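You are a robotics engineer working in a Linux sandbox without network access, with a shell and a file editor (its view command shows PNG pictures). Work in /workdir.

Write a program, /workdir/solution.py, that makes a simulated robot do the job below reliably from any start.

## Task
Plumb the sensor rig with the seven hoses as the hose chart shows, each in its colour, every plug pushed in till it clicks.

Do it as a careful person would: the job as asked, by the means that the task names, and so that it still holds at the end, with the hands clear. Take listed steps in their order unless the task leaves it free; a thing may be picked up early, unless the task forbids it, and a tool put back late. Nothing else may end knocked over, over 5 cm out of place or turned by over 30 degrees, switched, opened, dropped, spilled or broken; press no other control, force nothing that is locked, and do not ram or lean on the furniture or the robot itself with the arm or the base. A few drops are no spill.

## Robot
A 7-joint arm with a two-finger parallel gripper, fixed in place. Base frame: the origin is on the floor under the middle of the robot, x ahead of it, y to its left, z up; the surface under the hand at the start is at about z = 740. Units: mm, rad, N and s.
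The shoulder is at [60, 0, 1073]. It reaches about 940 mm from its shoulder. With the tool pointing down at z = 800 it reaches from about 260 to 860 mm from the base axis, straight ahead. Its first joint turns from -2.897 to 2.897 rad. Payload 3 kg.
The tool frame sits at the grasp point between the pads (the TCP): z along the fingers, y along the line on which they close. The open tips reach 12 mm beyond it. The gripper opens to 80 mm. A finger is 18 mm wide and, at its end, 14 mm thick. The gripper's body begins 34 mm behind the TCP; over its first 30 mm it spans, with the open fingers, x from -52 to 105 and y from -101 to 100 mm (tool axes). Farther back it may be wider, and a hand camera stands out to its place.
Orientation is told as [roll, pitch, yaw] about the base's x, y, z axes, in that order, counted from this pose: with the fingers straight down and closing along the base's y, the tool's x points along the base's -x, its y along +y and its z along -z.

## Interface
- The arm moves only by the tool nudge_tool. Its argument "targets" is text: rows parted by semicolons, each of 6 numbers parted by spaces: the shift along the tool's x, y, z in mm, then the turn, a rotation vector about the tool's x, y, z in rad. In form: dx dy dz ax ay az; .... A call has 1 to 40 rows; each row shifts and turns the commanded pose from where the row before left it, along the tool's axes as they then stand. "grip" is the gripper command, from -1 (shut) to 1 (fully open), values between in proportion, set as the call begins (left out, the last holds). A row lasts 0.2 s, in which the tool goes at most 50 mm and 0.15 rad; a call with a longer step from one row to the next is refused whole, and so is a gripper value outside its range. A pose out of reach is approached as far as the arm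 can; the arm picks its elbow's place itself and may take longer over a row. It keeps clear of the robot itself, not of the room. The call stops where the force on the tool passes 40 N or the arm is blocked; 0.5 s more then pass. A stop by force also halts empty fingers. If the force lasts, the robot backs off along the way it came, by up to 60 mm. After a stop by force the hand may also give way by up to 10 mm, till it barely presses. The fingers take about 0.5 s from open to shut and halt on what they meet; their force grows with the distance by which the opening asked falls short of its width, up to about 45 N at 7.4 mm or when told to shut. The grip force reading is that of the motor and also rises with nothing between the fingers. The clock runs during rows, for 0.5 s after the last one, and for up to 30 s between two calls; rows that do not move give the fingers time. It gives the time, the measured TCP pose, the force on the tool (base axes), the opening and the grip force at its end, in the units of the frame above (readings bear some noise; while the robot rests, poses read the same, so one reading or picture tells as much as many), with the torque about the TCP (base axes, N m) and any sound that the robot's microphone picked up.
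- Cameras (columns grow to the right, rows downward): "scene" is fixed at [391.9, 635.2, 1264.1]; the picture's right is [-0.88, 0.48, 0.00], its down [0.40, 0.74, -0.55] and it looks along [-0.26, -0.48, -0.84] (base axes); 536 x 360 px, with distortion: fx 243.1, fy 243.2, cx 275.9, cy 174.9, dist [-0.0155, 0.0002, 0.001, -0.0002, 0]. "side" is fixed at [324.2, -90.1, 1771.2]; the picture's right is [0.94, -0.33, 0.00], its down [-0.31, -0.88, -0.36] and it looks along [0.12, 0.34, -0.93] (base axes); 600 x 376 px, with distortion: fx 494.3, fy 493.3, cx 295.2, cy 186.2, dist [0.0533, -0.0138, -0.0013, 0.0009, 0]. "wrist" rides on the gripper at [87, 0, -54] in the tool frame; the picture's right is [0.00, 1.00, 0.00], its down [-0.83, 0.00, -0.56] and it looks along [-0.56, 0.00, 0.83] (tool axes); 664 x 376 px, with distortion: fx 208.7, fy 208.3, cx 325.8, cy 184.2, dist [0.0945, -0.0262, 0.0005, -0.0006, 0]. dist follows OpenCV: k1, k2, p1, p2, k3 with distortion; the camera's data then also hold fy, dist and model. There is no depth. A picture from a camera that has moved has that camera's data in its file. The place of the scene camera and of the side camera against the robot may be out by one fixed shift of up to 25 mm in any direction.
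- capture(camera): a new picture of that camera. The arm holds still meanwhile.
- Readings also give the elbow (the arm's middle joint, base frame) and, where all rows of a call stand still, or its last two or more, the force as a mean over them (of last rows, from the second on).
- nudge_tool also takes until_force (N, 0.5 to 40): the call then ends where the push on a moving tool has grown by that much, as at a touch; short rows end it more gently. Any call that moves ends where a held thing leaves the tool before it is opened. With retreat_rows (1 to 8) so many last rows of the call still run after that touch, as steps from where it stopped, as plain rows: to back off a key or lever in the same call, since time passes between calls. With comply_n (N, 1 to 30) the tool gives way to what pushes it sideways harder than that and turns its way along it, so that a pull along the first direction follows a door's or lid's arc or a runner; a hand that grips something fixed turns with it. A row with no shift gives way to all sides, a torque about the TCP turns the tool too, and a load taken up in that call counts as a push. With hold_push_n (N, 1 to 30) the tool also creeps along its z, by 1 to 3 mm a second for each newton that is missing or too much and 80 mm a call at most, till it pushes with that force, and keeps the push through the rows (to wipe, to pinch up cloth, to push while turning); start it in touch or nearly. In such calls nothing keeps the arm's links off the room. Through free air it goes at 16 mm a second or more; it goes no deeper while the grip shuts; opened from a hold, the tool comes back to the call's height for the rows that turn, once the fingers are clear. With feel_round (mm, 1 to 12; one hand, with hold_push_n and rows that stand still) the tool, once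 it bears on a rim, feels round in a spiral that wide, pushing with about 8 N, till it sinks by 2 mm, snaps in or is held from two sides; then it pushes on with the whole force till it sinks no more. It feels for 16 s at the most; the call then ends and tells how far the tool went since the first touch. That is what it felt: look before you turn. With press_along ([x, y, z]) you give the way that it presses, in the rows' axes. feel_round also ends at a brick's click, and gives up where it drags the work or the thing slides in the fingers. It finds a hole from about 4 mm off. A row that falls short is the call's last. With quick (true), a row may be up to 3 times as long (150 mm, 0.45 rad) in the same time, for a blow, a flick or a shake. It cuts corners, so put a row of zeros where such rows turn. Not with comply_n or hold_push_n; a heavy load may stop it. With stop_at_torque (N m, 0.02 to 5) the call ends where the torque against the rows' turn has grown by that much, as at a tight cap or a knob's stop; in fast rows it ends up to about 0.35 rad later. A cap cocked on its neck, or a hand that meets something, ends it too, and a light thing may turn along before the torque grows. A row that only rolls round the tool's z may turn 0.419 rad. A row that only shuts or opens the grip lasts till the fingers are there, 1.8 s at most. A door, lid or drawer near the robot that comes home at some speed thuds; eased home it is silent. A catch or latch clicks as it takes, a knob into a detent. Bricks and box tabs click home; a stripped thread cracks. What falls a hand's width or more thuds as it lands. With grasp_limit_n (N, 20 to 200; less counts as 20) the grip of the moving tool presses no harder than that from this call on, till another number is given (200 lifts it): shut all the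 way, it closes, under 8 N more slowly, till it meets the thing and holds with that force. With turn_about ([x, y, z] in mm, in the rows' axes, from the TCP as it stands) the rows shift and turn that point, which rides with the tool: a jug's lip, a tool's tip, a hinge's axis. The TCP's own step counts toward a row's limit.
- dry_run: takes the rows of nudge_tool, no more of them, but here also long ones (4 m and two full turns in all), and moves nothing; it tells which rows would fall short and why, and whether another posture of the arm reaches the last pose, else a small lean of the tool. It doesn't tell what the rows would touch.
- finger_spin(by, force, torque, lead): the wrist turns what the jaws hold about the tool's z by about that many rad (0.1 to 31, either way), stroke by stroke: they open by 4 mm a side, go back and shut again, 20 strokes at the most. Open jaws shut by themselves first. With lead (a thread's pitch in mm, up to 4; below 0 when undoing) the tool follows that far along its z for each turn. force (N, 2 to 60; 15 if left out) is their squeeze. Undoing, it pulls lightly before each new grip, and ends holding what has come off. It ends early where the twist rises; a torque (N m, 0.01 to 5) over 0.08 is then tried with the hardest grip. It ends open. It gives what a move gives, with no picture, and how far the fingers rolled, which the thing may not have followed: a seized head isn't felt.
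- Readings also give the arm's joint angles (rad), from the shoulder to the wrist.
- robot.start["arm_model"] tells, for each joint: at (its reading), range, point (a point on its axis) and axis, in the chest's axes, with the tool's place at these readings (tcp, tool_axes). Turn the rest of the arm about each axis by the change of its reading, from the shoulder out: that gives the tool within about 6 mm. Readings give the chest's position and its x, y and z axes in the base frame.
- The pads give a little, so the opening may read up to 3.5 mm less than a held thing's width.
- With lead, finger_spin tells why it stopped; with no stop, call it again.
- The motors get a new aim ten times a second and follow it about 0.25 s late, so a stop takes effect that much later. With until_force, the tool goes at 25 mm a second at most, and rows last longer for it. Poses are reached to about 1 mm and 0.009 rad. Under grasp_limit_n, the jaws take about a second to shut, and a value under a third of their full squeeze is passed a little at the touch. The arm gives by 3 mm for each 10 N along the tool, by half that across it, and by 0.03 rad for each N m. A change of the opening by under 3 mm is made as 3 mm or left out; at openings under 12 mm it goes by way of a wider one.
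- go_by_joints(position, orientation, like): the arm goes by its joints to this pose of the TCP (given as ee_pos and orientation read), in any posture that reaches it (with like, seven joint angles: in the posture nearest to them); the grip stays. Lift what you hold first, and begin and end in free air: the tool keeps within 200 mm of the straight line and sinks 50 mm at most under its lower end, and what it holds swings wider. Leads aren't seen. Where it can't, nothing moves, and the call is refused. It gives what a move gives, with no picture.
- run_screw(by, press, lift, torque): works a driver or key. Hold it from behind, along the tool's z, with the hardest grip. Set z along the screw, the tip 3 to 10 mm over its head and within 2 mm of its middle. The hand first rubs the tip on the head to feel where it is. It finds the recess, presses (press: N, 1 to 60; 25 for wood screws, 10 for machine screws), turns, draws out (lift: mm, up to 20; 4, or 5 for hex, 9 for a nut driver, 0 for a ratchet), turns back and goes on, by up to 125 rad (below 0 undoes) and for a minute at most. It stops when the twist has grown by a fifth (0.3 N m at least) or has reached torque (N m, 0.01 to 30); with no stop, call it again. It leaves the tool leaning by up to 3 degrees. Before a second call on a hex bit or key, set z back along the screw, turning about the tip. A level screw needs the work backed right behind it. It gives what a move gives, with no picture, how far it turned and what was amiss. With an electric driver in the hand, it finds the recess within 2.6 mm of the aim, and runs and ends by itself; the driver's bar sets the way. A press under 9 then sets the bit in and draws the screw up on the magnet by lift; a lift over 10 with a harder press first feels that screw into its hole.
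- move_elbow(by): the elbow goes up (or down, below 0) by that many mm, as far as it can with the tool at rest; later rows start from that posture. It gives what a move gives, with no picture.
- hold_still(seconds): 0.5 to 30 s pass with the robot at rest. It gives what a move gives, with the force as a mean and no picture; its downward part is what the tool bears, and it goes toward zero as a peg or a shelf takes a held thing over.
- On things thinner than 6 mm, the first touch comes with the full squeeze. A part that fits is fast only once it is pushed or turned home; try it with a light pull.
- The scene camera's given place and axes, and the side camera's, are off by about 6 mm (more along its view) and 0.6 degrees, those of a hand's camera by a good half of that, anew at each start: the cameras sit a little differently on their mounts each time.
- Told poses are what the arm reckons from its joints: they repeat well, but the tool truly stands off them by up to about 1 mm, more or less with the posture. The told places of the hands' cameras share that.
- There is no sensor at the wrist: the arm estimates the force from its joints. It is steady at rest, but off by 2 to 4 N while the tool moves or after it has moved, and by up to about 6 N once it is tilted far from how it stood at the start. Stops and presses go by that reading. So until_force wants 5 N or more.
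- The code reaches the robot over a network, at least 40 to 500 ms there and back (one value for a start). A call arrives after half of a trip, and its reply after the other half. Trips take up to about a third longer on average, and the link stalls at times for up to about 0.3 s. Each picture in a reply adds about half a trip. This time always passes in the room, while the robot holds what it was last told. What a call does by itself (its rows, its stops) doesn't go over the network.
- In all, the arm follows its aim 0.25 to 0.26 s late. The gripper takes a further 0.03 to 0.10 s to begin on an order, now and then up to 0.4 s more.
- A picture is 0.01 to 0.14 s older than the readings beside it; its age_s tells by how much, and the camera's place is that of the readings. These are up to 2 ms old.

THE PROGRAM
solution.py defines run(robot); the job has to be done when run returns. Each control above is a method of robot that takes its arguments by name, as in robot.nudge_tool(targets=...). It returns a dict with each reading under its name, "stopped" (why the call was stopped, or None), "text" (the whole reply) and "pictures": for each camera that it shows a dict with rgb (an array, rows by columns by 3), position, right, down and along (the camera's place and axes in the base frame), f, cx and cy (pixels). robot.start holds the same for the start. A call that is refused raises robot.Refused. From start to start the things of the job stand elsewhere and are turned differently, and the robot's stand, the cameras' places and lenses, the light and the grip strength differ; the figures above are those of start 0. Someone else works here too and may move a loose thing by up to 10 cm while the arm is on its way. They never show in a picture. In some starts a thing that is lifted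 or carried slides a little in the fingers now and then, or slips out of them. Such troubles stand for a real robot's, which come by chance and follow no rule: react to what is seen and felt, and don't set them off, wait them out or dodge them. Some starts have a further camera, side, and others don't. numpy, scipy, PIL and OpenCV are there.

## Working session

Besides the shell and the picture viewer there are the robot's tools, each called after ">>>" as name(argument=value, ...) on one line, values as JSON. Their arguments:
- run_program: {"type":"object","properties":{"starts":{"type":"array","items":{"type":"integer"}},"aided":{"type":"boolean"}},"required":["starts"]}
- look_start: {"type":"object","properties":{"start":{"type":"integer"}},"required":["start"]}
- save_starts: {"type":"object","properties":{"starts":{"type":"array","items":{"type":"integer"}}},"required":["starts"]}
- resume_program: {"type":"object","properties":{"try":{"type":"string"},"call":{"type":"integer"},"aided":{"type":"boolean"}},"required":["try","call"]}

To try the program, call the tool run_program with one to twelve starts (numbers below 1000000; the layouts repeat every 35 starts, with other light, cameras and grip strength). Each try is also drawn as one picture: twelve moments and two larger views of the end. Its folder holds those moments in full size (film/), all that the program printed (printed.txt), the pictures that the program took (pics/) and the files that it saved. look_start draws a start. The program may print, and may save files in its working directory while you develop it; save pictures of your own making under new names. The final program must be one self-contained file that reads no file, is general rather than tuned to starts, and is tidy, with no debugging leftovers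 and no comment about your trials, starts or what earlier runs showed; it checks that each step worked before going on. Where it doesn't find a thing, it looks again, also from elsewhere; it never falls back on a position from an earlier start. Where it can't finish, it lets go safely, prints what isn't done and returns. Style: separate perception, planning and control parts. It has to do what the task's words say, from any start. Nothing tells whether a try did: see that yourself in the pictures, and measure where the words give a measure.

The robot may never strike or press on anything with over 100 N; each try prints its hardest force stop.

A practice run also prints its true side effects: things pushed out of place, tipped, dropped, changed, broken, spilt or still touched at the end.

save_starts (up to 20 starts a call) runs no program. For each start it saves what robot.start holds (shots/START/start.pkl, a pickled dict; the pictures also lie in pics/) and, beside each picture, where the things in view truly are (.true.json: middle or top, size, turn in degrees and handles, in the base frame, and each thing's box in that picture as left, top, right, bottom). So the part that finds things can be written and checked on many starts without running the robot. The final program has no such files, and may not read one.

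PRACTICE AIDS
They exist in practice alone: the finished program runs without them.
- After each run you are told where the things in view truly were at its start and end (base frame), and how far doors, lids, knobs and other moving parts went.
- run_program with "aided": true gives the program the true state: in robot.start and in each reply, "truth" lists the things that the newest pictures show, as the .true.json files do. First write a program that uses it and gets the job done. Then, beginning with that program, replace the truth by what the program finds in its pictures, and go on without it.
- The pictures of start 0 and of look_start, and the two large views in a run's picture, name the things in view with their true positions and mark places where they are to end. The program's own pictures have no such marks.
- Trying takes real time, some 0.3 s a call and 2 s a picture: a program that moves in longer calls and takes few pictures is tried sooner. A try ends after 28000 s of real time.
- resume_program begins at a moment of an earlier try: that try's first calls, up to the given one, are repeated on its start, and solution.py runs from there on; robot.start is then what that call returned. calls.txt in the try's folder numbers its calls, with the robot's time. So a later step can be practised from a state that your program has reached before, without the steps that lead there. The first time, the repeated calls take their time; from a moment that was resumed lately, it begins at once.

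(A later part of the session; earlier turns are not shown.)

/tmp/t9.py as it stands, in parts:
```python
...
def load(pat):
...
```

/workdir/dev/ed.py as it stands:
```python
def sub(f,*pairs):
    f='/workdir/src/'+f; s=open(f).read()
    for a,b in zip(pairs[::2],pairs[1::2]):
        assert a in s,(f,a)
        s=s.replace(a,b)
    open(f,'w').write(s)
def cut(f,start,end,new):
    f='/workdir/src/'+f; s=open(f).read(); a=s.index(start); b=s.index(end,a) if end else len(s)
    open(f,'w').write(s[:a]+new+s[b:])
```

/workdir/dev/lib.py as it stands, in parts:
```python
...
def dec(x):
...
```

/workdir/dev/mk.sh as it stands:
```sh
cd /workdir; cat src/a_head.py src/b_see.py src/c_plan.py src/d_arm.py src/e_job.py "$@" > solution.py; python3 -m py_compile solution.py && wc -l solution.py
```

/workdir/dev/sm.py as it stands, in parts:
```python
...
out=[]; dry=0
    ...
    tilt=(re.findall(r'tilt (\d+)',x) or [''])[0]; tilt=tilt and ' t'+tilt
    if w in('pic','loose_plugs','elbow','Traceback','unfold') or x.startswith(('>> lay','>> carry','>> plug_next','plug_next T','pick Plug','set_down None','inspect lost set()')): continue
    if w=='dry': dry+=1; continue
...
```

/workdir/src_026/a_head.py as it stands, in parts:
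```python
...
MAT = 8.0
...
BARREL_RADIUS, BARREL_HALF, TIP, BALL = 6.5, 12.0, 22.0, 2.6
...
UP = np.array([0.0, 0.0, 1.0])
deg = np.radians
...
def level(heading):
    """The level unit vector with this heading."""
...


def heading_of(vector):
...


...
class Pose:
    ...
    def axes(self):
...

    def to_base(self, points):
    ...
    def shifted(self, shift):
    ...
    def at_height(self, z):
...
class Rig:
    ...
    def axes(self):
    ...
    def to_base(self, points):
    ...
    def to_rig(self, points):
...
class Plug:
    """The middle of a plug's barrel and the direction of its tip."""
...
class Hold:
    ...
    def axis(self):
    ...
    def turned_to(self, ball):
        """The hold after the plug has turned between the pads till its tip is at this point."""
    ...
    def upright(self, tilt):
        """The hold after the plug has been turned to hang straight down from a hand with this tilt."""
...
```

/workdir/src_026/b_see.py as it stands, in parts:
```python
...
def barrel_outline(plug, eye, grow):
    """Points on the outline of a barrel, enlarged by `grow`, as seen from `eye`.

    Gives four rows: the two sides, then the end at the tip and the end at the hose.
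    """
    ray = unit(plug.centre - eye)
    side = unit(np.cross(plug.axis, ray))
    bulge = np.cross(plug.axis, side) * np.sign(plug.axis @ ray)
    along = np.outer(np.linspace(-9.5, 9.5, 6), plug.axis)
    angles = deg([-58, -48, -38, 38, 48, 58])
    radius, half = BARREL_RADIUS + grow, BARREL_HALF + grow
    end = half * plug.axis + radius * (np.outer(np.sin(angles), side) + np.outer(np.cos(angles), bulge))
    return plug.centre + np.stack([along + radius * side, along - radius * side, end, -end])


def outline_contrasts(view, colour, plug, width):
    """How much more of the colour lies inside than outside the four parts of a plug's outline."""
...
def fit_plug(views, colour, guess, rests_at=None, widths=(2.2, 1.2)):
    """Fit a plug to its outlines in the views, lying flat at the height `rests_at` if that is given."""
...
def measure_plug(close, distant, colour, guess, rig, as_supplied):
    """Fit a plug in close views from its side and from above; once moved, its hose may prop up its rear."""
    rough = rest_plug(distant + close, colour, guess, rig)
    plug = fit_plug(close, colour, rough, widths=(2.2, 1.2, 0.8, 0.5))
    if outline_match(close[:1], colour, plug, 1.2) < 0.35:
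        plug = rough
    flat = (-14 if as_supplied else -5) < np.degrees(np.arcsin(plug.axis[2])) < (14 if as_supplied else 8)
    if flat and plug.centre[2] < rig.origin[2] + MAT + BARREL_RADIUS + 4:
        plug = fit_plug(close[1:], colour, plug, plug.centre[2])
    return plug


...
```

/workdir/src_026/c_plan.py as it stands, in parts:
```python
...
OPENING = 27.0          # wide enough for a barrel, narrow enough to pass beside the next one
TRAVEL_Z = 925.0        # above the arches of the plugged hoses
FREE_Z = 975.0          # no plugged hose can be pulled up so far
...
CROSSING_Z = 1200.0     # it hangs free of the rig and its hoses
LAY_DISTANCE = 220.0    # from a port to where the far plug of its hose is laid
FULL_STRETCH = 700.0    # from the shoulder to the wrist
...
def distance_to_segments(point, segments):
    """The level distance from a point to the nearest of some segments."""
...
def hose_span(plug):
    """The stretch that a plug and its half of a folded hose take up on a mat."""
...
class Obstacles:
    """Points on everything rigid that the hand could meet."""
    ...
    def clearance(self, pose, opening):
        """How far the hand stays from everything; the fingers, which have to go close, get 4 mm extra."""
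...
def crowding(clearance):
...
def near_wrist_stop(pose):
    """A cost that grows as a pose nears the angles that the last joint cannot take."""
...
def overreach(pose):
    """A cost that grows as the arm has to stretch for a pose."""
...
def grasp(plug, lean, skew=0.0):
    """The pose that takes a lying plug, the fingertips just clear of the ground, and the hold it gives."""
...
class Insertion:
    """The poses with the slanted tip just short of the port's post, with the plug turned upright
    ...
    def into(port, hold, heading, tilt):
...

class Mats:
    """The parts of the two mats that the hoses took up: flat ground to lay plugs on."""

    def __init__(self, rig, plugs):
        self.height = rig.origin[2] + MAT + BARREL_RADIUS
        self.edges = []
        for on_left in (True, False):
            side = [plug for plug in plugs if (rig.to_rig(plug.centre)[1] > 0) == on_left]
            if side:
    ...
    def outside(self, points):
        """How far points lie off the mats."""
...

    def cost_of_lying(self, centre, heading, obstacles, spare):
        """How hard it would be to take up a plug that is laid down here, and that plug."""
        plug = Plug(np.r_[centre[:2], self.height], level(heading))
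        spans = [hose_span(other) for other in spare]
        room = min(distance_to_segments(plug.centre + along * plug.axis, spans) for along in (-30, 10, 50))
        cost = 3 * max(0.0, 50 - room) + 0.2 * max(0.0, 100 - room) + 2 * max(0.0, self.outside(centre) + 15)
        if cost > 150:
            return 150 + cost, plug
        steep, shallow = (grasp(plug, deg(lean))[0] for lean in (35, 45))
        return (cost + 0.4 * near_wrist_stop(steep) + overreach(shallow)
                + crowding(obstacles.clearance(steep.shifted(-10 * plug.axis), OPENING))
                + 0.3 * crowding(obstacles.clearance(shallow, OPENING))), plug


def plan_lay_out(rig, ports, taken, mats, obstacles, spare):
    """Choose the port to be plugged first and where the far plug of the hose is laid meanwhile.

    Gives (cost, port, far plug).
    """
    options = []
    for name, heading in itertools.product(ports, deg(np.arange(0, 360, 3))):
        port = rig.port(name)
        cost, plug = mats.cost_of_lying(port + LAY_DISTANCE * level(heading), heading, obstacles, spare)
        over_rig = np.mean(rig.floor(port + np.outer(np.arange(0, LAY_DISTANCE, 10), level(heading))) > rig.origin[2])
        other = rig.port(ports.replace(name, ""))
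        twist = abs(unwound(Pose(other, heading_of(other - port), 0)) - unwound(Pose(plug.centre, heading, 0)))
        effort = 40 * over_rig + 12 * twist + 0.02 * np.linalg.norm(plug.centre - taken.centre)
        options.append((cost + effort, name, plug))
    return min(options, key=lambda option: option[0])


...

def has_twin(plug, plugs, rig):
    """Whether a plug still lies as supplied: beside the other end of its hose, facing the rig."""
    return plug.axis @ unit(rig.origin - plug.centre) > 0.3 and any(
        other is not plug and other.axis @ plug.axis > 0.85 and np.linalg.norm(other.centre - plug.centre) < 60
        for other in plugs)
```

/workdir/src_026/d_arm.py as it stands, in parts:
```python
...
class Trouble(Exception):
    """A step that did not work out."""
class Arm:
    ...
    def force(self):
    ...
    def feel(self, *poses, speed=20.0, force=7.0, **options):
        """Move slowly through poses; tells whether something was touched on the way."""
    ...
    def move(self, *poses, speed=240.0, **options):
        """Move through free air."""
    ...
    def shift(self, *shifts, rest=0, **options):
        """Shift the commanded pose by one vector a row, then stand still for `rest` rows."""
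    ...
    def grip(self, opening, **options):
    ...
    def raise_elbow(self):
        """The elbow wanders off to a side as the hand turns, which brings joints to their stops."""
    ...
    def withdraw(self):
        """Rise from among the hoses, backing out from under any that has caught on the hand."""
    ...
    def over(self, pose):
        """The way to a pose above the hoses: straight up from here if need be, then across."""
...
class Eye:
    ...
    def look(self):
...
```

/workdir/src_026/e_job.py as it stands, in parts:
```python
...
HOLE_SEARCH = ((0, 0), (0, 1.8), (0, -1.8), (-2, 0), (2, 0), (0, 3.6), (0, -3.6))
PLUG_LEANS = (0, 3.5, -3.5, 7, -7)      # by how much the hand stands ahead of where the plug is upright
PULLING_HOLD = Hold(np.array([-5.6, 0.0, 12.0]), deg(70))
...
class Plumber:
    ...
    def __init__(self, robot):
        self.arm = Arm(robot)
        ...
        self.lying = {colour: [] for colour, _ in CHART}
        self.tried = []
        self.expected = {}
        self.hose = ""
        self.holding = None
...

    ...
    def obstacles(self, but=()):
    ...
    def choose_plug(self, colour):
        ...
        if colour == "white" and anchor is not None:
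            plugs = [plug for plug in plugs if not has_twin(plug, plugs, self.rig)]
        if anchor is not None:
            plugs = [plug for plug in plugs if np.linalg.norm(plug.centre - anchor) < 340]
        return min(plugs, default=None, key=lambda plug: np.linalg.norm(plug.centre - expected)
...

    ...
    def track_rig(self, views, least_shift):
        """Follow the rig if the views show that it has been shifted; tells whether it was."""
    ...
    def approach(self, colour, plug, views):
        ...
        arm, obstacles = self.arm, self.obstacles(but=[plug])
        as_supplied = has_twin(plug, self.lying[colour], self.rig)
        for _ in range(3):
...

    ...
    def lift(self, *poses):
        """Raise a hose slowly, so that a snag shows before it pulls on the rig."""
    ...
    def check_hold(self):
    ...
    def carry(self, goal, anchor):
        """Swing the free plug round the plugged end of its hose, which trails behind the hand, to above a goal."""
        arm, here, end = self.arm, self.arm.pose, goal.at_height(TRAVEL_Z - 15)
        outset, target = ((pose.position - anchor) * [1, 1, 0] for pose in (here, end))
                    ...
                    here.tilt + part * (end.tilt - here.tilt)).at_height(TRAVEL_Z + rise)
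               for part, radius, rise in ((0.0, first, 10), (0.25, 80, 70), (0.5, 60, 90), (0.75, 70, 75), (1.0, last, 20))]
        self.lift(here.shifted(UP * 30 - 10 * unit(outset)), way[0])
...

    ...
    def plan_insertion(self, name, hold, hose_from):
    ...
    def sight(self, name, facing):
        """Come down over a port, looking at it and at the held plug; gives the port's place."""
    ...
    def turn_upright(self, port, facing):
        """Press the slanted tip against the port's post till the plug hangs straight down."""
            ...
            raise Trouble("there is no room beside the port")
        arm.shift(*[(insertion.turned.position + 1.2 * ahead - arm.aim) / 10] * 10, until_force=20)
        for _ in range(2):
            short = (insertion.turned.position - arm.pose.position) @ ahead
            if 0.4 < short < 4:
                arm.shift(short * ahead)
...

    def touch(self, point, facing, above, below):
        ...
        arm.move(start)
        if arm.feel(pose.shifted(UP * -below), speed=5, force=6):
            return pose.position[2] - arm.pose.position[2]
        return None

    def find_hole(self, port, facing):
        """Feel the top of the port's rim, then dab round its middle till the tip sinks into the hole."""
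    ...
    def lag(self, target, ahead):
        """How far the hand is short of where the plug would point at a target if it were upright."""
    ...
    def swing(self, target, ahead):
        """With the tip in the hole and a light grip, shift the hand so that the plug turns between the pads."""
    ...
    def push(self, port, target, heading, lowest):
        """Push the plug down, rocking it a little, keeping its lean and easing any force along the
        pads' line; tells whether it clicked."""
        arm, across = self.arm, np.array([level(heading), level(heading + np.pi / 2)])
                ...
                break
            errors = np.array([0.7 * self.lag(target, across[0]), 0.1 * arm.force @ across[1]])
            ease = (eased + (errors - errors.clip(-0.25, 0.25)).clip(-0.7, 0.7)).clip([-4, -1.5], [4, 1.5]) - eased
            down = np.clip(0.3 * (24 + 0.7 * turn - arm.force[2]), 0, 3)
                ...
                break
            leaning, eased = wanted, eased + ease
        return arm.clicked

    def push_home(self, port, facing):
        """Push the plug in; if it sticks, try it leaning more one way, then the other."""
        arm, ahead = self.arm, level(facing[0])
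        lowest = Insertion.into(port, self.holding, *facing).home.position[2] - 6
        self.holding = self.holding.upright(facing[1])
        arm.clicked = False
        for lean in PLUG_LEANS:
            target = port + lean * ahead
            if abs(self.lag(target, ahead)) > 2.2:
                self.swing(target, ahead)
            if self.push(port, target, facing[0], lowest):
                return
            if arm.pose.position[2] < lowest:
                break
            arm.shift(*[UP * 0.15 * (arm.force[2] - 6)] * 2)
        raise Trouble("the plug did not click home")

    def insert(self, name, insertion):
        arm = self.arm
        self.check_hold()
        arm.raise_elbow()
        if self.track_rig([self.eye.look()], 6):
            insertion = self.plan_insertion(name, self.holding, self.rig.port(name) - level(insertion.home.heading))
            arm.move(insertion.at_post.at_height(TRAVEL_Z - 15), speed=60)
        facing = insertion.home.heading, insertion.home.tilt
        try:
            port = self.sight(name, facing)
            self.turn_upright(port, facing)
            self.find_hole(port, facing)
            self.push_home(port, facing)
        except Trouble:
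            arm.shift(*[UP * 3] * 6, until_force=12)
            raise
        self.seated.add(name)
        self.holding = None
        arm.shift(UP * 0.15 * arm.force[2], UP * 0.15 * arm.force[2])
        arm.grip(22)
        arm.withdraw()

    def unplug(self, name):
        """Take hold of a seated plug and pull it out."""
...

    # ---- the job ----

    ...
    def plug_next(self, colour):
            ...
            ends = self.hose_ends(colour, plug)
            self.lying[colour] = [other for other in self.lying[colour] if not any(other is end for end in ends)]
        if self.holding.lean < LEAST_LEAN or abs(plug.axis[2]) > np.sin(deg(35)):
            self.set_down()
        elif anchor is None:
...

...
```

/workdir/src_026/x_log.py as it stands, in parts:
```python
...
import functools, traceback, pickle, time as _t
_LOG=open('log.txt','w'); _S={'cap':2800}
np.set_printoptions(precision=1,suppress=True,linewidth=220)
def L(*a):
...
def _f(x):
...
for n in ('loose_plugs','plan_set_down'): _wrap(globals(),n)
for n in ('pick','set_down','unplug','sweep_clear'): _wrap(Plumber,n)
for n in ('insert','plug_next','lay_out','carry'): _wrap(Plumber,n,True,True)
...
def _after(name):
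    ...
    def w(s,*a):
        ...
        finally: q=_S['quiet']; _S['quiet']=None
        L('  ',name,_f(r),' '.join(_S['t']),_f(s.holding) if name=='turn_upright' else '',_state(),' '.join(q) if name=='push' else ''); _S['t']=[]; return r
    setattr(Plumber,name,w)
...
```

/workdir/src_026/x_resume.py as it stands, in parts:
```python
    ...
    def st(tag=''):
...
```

View /workdir/view/a.png

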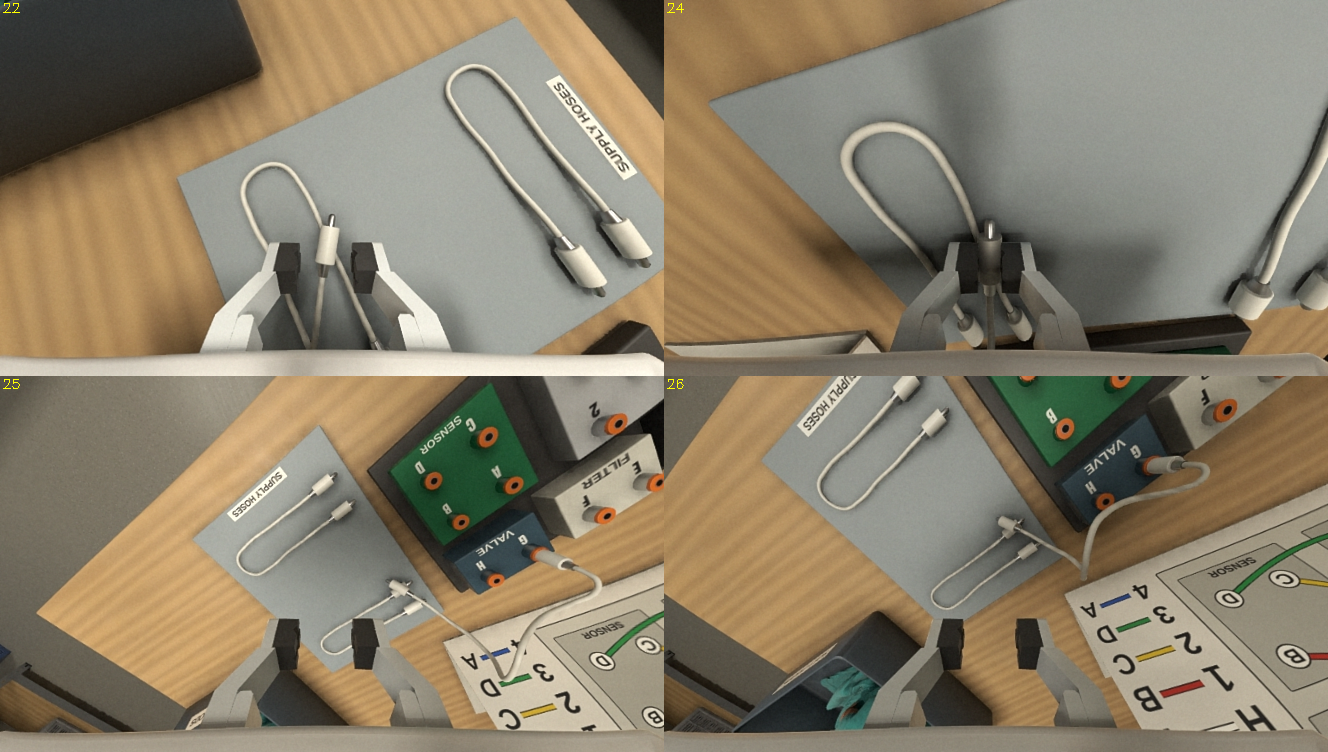

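```bash
cd /workdir; cat > /tmp/e30.py <<'E'
exec(open('/workdir/dev/ed.py').read())
# perception
cut('b_see.py','    flat = (-14 if as_supplied','    return plug\n\n\ndef is_plug','''    rise, on_mat = np.degrees(np.arcsin(plug.axis[2])), rig.origin[2] + MAT + BARREL_RADIUS
    if as_supplied or (-5 < rise < 8 and plug.centre[2] < on_mat + 4):
        plug = fit_plug(close[1:], colour, plug, plug.centre[2] if abs(rise) < 14 else on_mat)
''')
# planning
sub('c_plan.py','LAY_DISTANCE = 220.0','HOSE_REACH = 255.0      # how far the ends of a hose can be drawn apart without pulling on a port\nLAY_DISTANCE = 220.0')
cut('c_plan.py','    def cost_of_lying','\n\ndef plan_lay_out','''    def cost_of_lying(self, centre, heading, obstacles, spare):
        """How hard it would be to take up a plug that is laid down here, and that plug.

        The hose may spring aside as it is let go, so the places to its left and right count too.
        """
        plug, *sprung = (Plug(np.r_[(centre + 45 * side * level(heading + np.pi / 2))[:2], self.height],
                              level(heading + side * deg(20))) for side in (0, 1, -1))
        cost = 2 * max(0.0, self.outside(centre) + 15)
        if cost < 150:
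            cost += cost_of_taking(plug, obstacles, spare)
        if cost > 150:
            return 150 + cost, plug
        return cost + 0.25 * sum(min(150, cost_of_taking(other, obstacles, spare)) for other in sprung), plug
''')
sub('c_plan.py','class Mats:','''def over_the_hoses(goal, hold, anchor):
    """The pose above a goal that is as high over the other hoses as the held one allows."""
    if anchor is None:
        return goal.at_height(TRAVEL_Z - 15)
    span = goal.to_base(hold.centre - 25 * hold.axis) - anchor - 34 * UP
    rise = np.sqrt(max(0.0, HOSE_REACH ** 2 - span[:2] @ span[:2])) - span[2]
    return goal.at_height(np.clip(goal.position[2] + rise, TRAVEL_Z - 15, FREE_Z + 15))


def cost_of_taking(plug, obstacles, spare):
    """How hard it is to get at a lying plug among the spare hoses."""
    spans = [hose_span(other) for other in spare]
    room = min(distance_to_segments(plug.centre + along * plug.axis, spans) for along in (-30, 10, 50))
    steep, shallow = (grasp(plug, deg(lean))[0] for lean in (35, 45))
    return (3 * max(0.0, 50 - room) + 0.2 * max(0.0, 100 - room) + 0.4 * near_wrist_stop(steep) + overreach(shallow)
            + crowding(obstacles.clearance(steep.shifted(-10 * plug.axis), OPENING))
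            + 0.3 * crowding(obstacles.clearance(shallow, OPENING)))


class Mats:''')
# job
sub('e_job.py','PLUG_LEANS = (0, 3.5, -3.5, 7, -7)      #','PLUG_LEANS = (1, 4.5, -3)       #',
 'arm, here, end = self.arm, self.arm.pose, goal.at_height(TRAVEL_Z - 15)','arm, here, end = self.arm, self.arm.pose, over_the_hoses(goal, self.holding, anchor)',
 '(0.75, 70, 75), (1.0, last, 20))','(0.75, 70, 90), (1.0, last, 80))',
 'as_supplied = has_twin(plug, self.lying[colour], self.rig)','as_supplied = has_twin(plug, self.lying[colour], self.rig)',
 '''        arm.shift(*[(insertion.turned.position + 1.2 * ahead - arm.aim) / 10] * 10, until_force=20)
        for _ in range(2):
            short = (insertion.turned.position - arm.pose.position) @ ahead
''','''        goal = insertion.turned.position + PLUG_LEANS[0] * ahead
        arm.shift(*[(goal + 1.2 * ahead - arm.aim) / 10] * 10, until_force=20)
        for _ in range(2):
            short = (goal - arm.pose.position) @ ahead
''',
 '''        if arm.feel(pose.shifted(UP * -below), speed=5, force=6):
''','''        unloaded = arm.force[2]
        if arm.feel(pose.shifted(UP * -below), speed=5, force=6) or arm.force[2] > unloaded + 4:
''',
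 '0.1 * arm.force @ across[1]','0.2 * arm.force @ across[1]','.clip([-4, -1.5], [4, 1.5])','.clip(-3.5, 3.5)',
 '''        pads' line; tells whether it clicked."""''','''        pads' line."""''',
 '''            leaning, eased = wanted, eased + ease
        return arm.clicked
''','''            leaning, eased = wanted, eased + ease
''',
 '''        self.tried = []
        self.expected = {}''','''        self.tried = []
        self.spare = []
        self.expected = {}''',
 '''            plugs = [plug for plug in plugs if not has_twin(plug, plugs, self.rig)]
''','''            plugs = [plug for plug in plugs if not has_twin(plug, plugs, self.rig)
                     and not any(lie_alike(plug, other) for other in self.spare)]
''',
 '''if not any(other is end for end in ends)]
''','''if not any(other is end for end in ends)]
            self.spare = [other for other in self.lying[colour] if has_twin(other, self.lying[colour], self.rig)]
''')
sub('c_plan.py','def has_twin','''def lie_alike(plug, other):
    return np.linalg.norm(plug.centre - other.centre) < 15 and plug.axis @ other.axis > 0.85


def has_twin''')
cut('e_job.py','    def push_home','    # ---- the job ----','''    def push_home(self, port, facing):
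        """Push the plug in; if it sticks, try it leaning more one way, then the other, then draw it out."""
        arm, ahead = self.arm, level(facing[0])
        lowest = Insertion.into(port, self.holding, *facing).home.position[2] - 6
        self.holding = self.holding.upright(facing[1])
        arm.clicked = False
        for lean in PLUG_LEANS:
            target = port + lean * ahead
            if abs(self.lag(target, ahead)) > 2.2:
                self.swing(target, ahead)
            self.push(port, target, facing[0], lowest)
            slipped = arm.pose.position[2] < lowest
            arm.shift(*[UP * 0.15 * (arm.force[2] - (0 if arm.clicked else 6))] * 2)
            if arm.clicked or slipped:
                break
        self.holding = self.holding.turned_to(self.holding.ball + arm.axes.T @ ahead * self.lag(port, ahead))
        for _ in range(9):
            if arm.clicked:
                return
            arm.shift(UP * 3)
        raise Trouble("the plug did not click home")

    def seat(self, name, facing):
        """Bring the held plug from high over a port home into it."""
        try:
            port = self.sight(name, facing)
            self.turn_upright(port, facing)
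            self.find_hole(port, facing)
            self.push_home(port, facing)
        except Trouble:
            self.arm.shift(*[UP * 3] * 6, until_force=12)
            raise

    def insert(self, name, insertion):
        """Plug the held end into a port; rising for a second go sheds any hose that was in the way."""
        arm = self.arm
        for goes_left in (1, 0):
            self.check_hold()
            arm.raise_elbow()
            if self.track_rig([self.eye.look()], 6):
                insertion = self.plan_insertion(name, self.holding, self.rig.port(name) - level(insertion.home.heading))
                arm.move(over_the_hoses(insertion.at_post, self.holding, self.anchor), speed=60)
            try:
                self.seat(name, (insertion.home.heading, insertion.home.tilt))
                break
            except Trouble:
                if not goes_left or not self.holding.sound or arm.width < 9:
                    raise
                self.lift(over_the_hoses(arm.pose, self.holding, self.anchor))
        self.seated.add(name)
        self.holding = None
        arm.grip(22)
        arm.withdraw()

    def unplug(self, name):
        """Take hold of a seated plug and pull it out."""
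        arm, port = self.arm, self.rig.port(name)
        self.seated.discard(name)
        try:
            pose = self.plan_insertion(name, PULLING_HOLD, self.expected.get(self.hose, self.rig.origin - UP)).home
        finally:
            self.seated.add(name)
        arm.move(*arm.over(pose), grip=OPENING / 40 - 1, grasp_limit_n=200)
        arm.raise_elbow()
        if arm.feel(pose, speed=25, force=9):
            raise Trouble("the plug in port %s cannot be reached" % name)
        arm.grip(0)
        arm.popped = False
        for _ in range(9):
            if not arm.popped and arm.width > 9:
                arm.shift(UP * 3)
        if not arm.popped or arm.width < 9:
            arm.feel(pose, speed=15, force=25)
            raise Trouble("the plug in port %s did not come out" % name)
        arm.popped = False
        self.seated.discard(name)
        self.holding, self.taken = PULLING_HOLD, Plug(port, level(pose.heading))

''')
sub('x_log.py',"L('  ',name,_f(r),","L('  ',name,_f(s.arm.clicked if name=='push' else r),",
 "for n in ('pick','set_down',","for n in ('seat','pick','set_down',")
sub('x_log.py',"_S={'cap':2800}","_S={'cap':3000}")
E
python3 /tmp/e30.py; sh dev/mk.sh src/x_log.py; sed -i "s/'pick Plug','set_down None'/'pick Plug','seat None','set_down None'/" dev/sm.py
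cat > /tmp/t21.py <<'E'
exec(open('/workdir/dev/lib.py').read())
import re
def F(r,x): return '(%d %d h%d)'%(*r.to_rig(x.centre)[:2],np.degrees(heading_of(x.axis)-r.yaw)%360)
R={}
for run in sorted(glob.glob('/workdir/runs/026_*')):
    run=run.split('/')[-1]; seen=set()
    for f in sorted(glob.glob('/workdir/runs/%s/state_*_lay_out.pkl'%run)):
        s=dec(pickle.load(open(f,'rb'))); st=s['st']
        if st['hose'] in seen: continue
        seen.add(st['hose']); r=st['rig']; loose=[p for v in st['lying'].values() for p in v]
        ob=Obstacles(r,st['seated'],loose,st['mats']); t=time.time()
        c,name,pl=plan_lay_out(r,st['hose'],st['taken'],st['mats'],ob,loose); t=time.time()-t
        R.setdefault(st['hose'],[]).append('%s:%s>%s%s c%d'%(run[9:],F(r,st['laid']),name,F(r,pl),c))
for k,v in R.items(): print(k,'  '.join(v))
print(t)
E
python3 /tmp/t21.py
```

```text
1741 solution.py
FG 11:(0 -327 h240)>G(0 -327 h240) c145  13:(-19 -315 h234)>G(-19 -315 h234) c135  14:(58 -350 h257)>G(58 -350 h257) c120  15:(59 -350 h257)>G(59 -350 h257) c124  16:(-12 -320 h237)>G(-12 -320 h237) c129  17:(-13 -319 h236)>G(-23 -313 h233) c123  18:(-36 -302 h229)>G(-36 -302 h229) c137  20:(-33 -304 h230)>G(-33 -304 h230) c129  21:(3 -330 h241)>G(3 -330 h241) c123  26:(-52 -286 h223)>G(-52 -286 h223) c164  8:(29 -341 h249)>G(29 -341 h249) c132  9:(4 -330 h241)>G(4 -330 h241) c124
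HV 11:(-76 -305 h213)>H(-76 -305 h213) c32  13:(-75 -306 h213)>H(-75 -306 h213) c34  14:(-14 -367 h236)>H(-14 -367 h236) c32  15:(-49 -338 h224)>H(-49 -338 h224) c31  16:(-70 -313 h216)>H(-70 -313 h216) c34  17:(-71 -312 h215)>H(-71 -312 h215) c34  18:(-74 -308 h214)>H(-74 -308 h214) c41  20:(-90 -280 h206)>H(-90 -280 h206) c36  21:(-72 -309 h214)>H(-72 -309 h214) c33  26:(-91 -278 h205)>H(-91 -278 h205) c43  8:(-55 -331 h222)>H(-55 -331 h222) c31  9:(-58 -328 h220)>H(-58 -328 h220) c32
4A 11:(-70 -316 h243)>A(-70 -316 h243) c55  13:(-99 -298 h234)>A(-99 -298 h234) c55  14:(13 -338 h266)>A(13 -338 h266) c60  15:(-41 -327 h251)>A(-41 -327 h251) c56  16:(-71 -315 h243)>A(-71 -315 h243) c55  17:(-93 -302 h236)>A(-93 -302 h236) c55  18:(-67 -317 h244)>A(-67 -317 h244) c55  20:(-94 -301 h236)>A(-94 -301 h236) c56  21:(-95 -301 h235)>A(-95 -301 h235) c54  26:(-97 -299 h235)>A(-115 -285 h229) c59  8:(-71 -315 h243)>A(-71 -315 h243) c54  9:(-95 -301 h235)>A(-95 -301 h235) c56
2C 11:(-107 -325 h249)>C(-107 -325 h249) c71  13:(-127 -316 h243)>C(-127 -316 h243) c70  14:(12 -335 h281)>C(1 -337 h278) c80  15:(-43 -338 h266)>C(-43 -338 h266) c73  16:(-119 -320 h246)>C(-119 -320 h246) c71  17:(-120 -319 h245)>C(-120 -319 h245) c70  18:(-145 -306 h238)>C(-71 -335 h259) c72  20:(-143 -307 h239)>C(-143 -307 h239) c68  21:(-102 -327 h250)>C(-102 -327 h250) c71  26:(-173 -285 h229)>C(-173 -285 h229) c62  8:(-75 -334 h258)>C(-75 -334 h258) c72  9:(-101 -327 h250)>C(-101 -327 h250) c71
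1B 11:(-107 207 h129)>1(-107 207 h129) c45  13:(-80 227 h120)>1(-80 227 h120) c46  14:(-103 210 h128)>1(-103 210 h128) c46  15:(-104 210 h128)>1(-104 210 h128) c46  16:(-78 228 h120)>1(-78 228 h120) c45  17:(-105 209 h128)>1(-105 209 h128) c46  18:(-82 226 h121)>1(-82 226 h121) c46  20:(-64 235 h116)>1(-64 235 h116) c47  21:(-111 204 h130)>1(-111 204 h130) c46  26:(-18 252 h103)>1(-18 252 h103) c48  8:(-78 228 h120)>1(-78 228 h120) c46  9:(-74 230 h118)>1(-74 230 h118) c47
3D 11:(-238 -39 h200)>3(-119 239 h113) c133  13:(-80 252 h102)>3(-80 252 h102) c51  14:(49 242 h68)>3(49 242 h68) c48  15:(69 233 h62)>3(-168 210 h128) c48  16:(87 222 h57)>3(-131 234 h117) c50  17:(79 227 h59)>3(-130 234 h116) c51  18:(-136 231 h118)>3(-136 231 h118) c50  20:(96 216 h54)>3(96 216 h54) c69  21:(81 226 h58)>3(-138 230 h118) c50  26:(-182 -334 h226)>D(-182 -334 h226) c51  8:(87 222 h57)>3(-132 233 h117) c50  9:(-73 254 h100)>3(-73 254 h100) c52
PE 11:(-62 185 h140)>P(-62 185 h140) c103  13:(-32 215 h129)>P(-4 235 h120) c54  14:(-37 211 h131)>P(0 238 h119) c55  15:(-29 218 h128)>P(0 237 h119) c55  16:(-30 216 h129)>P(-2 236 h120) c55  17:(-29 217 h128)>P(0 237 h119) c55  18:(-34 213 h130)>P(-25 221 h127) c50  20:(94 193 h93)>E(94 193 h93) c90  21:(-36 212 h130)>P(1 238 h118) c55  26:(3 239 h118)>P(3 239 h118) c55  8:(95 265 h93)>P(95 265 h93) c61  9:(-36 212 h130)>P(1 238 h118) c54
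0.46334266662597656
```

```bash
cd /workdir; cat > /tmp/e31.py <<'E'
exec(open('/workdir/dev/ed.py').read())
cut('c_plan.py','def cost_of_taking','class Mats:','''def hemmed_in(plug, obstacles, spare):
    """A cost that grows as a lying plug has less room among the spare hoses and rigid things."""
    spans = [hose_span(other) for other in spare]
    room = min(distance_to_segments(plug.centre + along * plug.axis, spans) for along in (-30, 10, 50))
    steep, shallow = (grasp(plug, deg(lean))[0] for lean in (35, 45))
    return (3 * max(0.0, 50 - room) + 0.2 * max(0.0, 100 - room)
            + crowding(obstacles.clearance(steep.shifted(-10 * plug.axis), OPENING))
            + 0.3 * crowding(obstacles.clearance(shallow, OPENING)))


''')
sub('c_plan.py','''            cost += cost_of_taking(plug, obstacles, spare)
''','''            steep, shallow = (grasp(plug, deg(lean))[0] for lean in (35, 45))
            cost += hemmed_in(plug, obstacles, spare) + 0.4 * near_wrist_stop(steep) + overreach(shallow)
''','0.25 * sum(min(150, cost_of_taking(other','0.3 * sum(min(150, hemmed_in(other','45 * side * level','55 * side * level','side * deg(20)','side * deg(25)')
E
python3 /tmp/e31.py; python3 /tmp/t21.py | grep -v "^HV\|^1B\|^4A"
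```

```text
FG 11:(0 -327 h240)>G(0 -327 h240) c156  13:(-19 -315 h234)>G(-19 -315 h234) c154  14:(58 -350 h257)>G(58 -350 h257) c135  15:(59 -350 h257)>G(59 -350 h257) c145  16:(-12 -320 h237)>G(-12 -320 h237) c144  17:(-13 -319 h236)>G(-23 -313 h233) c142  18:(-36 -302 h229)>G(-36 -302 h229) c151  20:(-33 -304 h230)>G(-33 -304 h230) c148  21:(3 -330 h241)>G(3 -330 h241) c141  26:(-52 -286 h223)>G(-52 -286 h223) c179  8:(29 -341 h249)>G(29 -341 h249) c146  9:(4 -330 h241)>G(4 -330 h241) c142
2C 11:(-107 -325 h249)>C(-107 -325 h249) c71  13:(-127 -316 h243)>C(-127 -316 h243) c70  14:(12 -335 h281)>C(1 -337 h278) c82  15:(-43 -338 h266)>C(-43 -338 h266) c73  16:(-119 -320 h246)>C(-119 -320 h246) c71  17:(-120 -319 h245)>C(-120 -319 h245) c70  18:(-145 -306 h238)>C(-71 -335 h259) c72  20:(-143 -307 h239)>C(-143 -307 h239) c68  21:(-102 -327 h250)>C(-102 -327 h250) c71  26:(-173 -285 h229)>C(-173 -285 h229) c62  8:(-75 -334 h258)>C(-75 -334 h258) c72  9:(-101 -327 h250)>C(-101 -327 h250) c71
3D 11:(-238 -39 h200)>3(-119 239 h113) c133  13:(-80 252 h102)>3(-80 252 h102) c51  14:(49 242 h68)>3(-167 210 h128) c48  15:(69 233 h62)>3(-168 210 h128) c48  16:(87 222 h57)>3(-131 234 h117) c50  17:(79 227 h59)>3(-130 234 h116) c51  18:(-136 231 h118)>3(-136 231 h118) c50  20:(96 216 h54)>3(96 216 h54) c74  21:(81 226 h58)>3(-138 230 h118) c50  26:(-182 -334 h226)>D(-182 -334 h226) c51  8:(87 222 h57)>3(-132 233 h117) c50  9:(-73 254 h100)>3(-73 254 h100) c52
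PE 11:(-62 185 h140)>P(-62 185 h140) c109  13:(-32 215 h129)>P(-4 235 h120) c54  14:(-37 211 h131)>P(0 238 h119) c55  15:(-29 218 h128)>P(0 237 h119) c55  16:(-30 216 h129)>P(-2 236 h120) c55  17:(-29 217 h128)>P(0 237 h119) c55  18:(-34 213 h130)>P(3 239 h118) c51  20:(94 193 h93)>E(94 193 h93) c91  21:(-36 212 h130)>P(1 238 h118) c55  26:(3 239 h118)>P(3 239 h118) c55  8:(95 265 h93)>P(95 265 h93) c61  9:(-36 212 h130)>P(1 238 h118) c54
0.5714771747589111
```

```bash
cd /workdir; sh dev/mk.sh src/x_log.py; python3 -m pyflakes solution.py 2>/dev/null | head
```

```text
1742 solution.py
```

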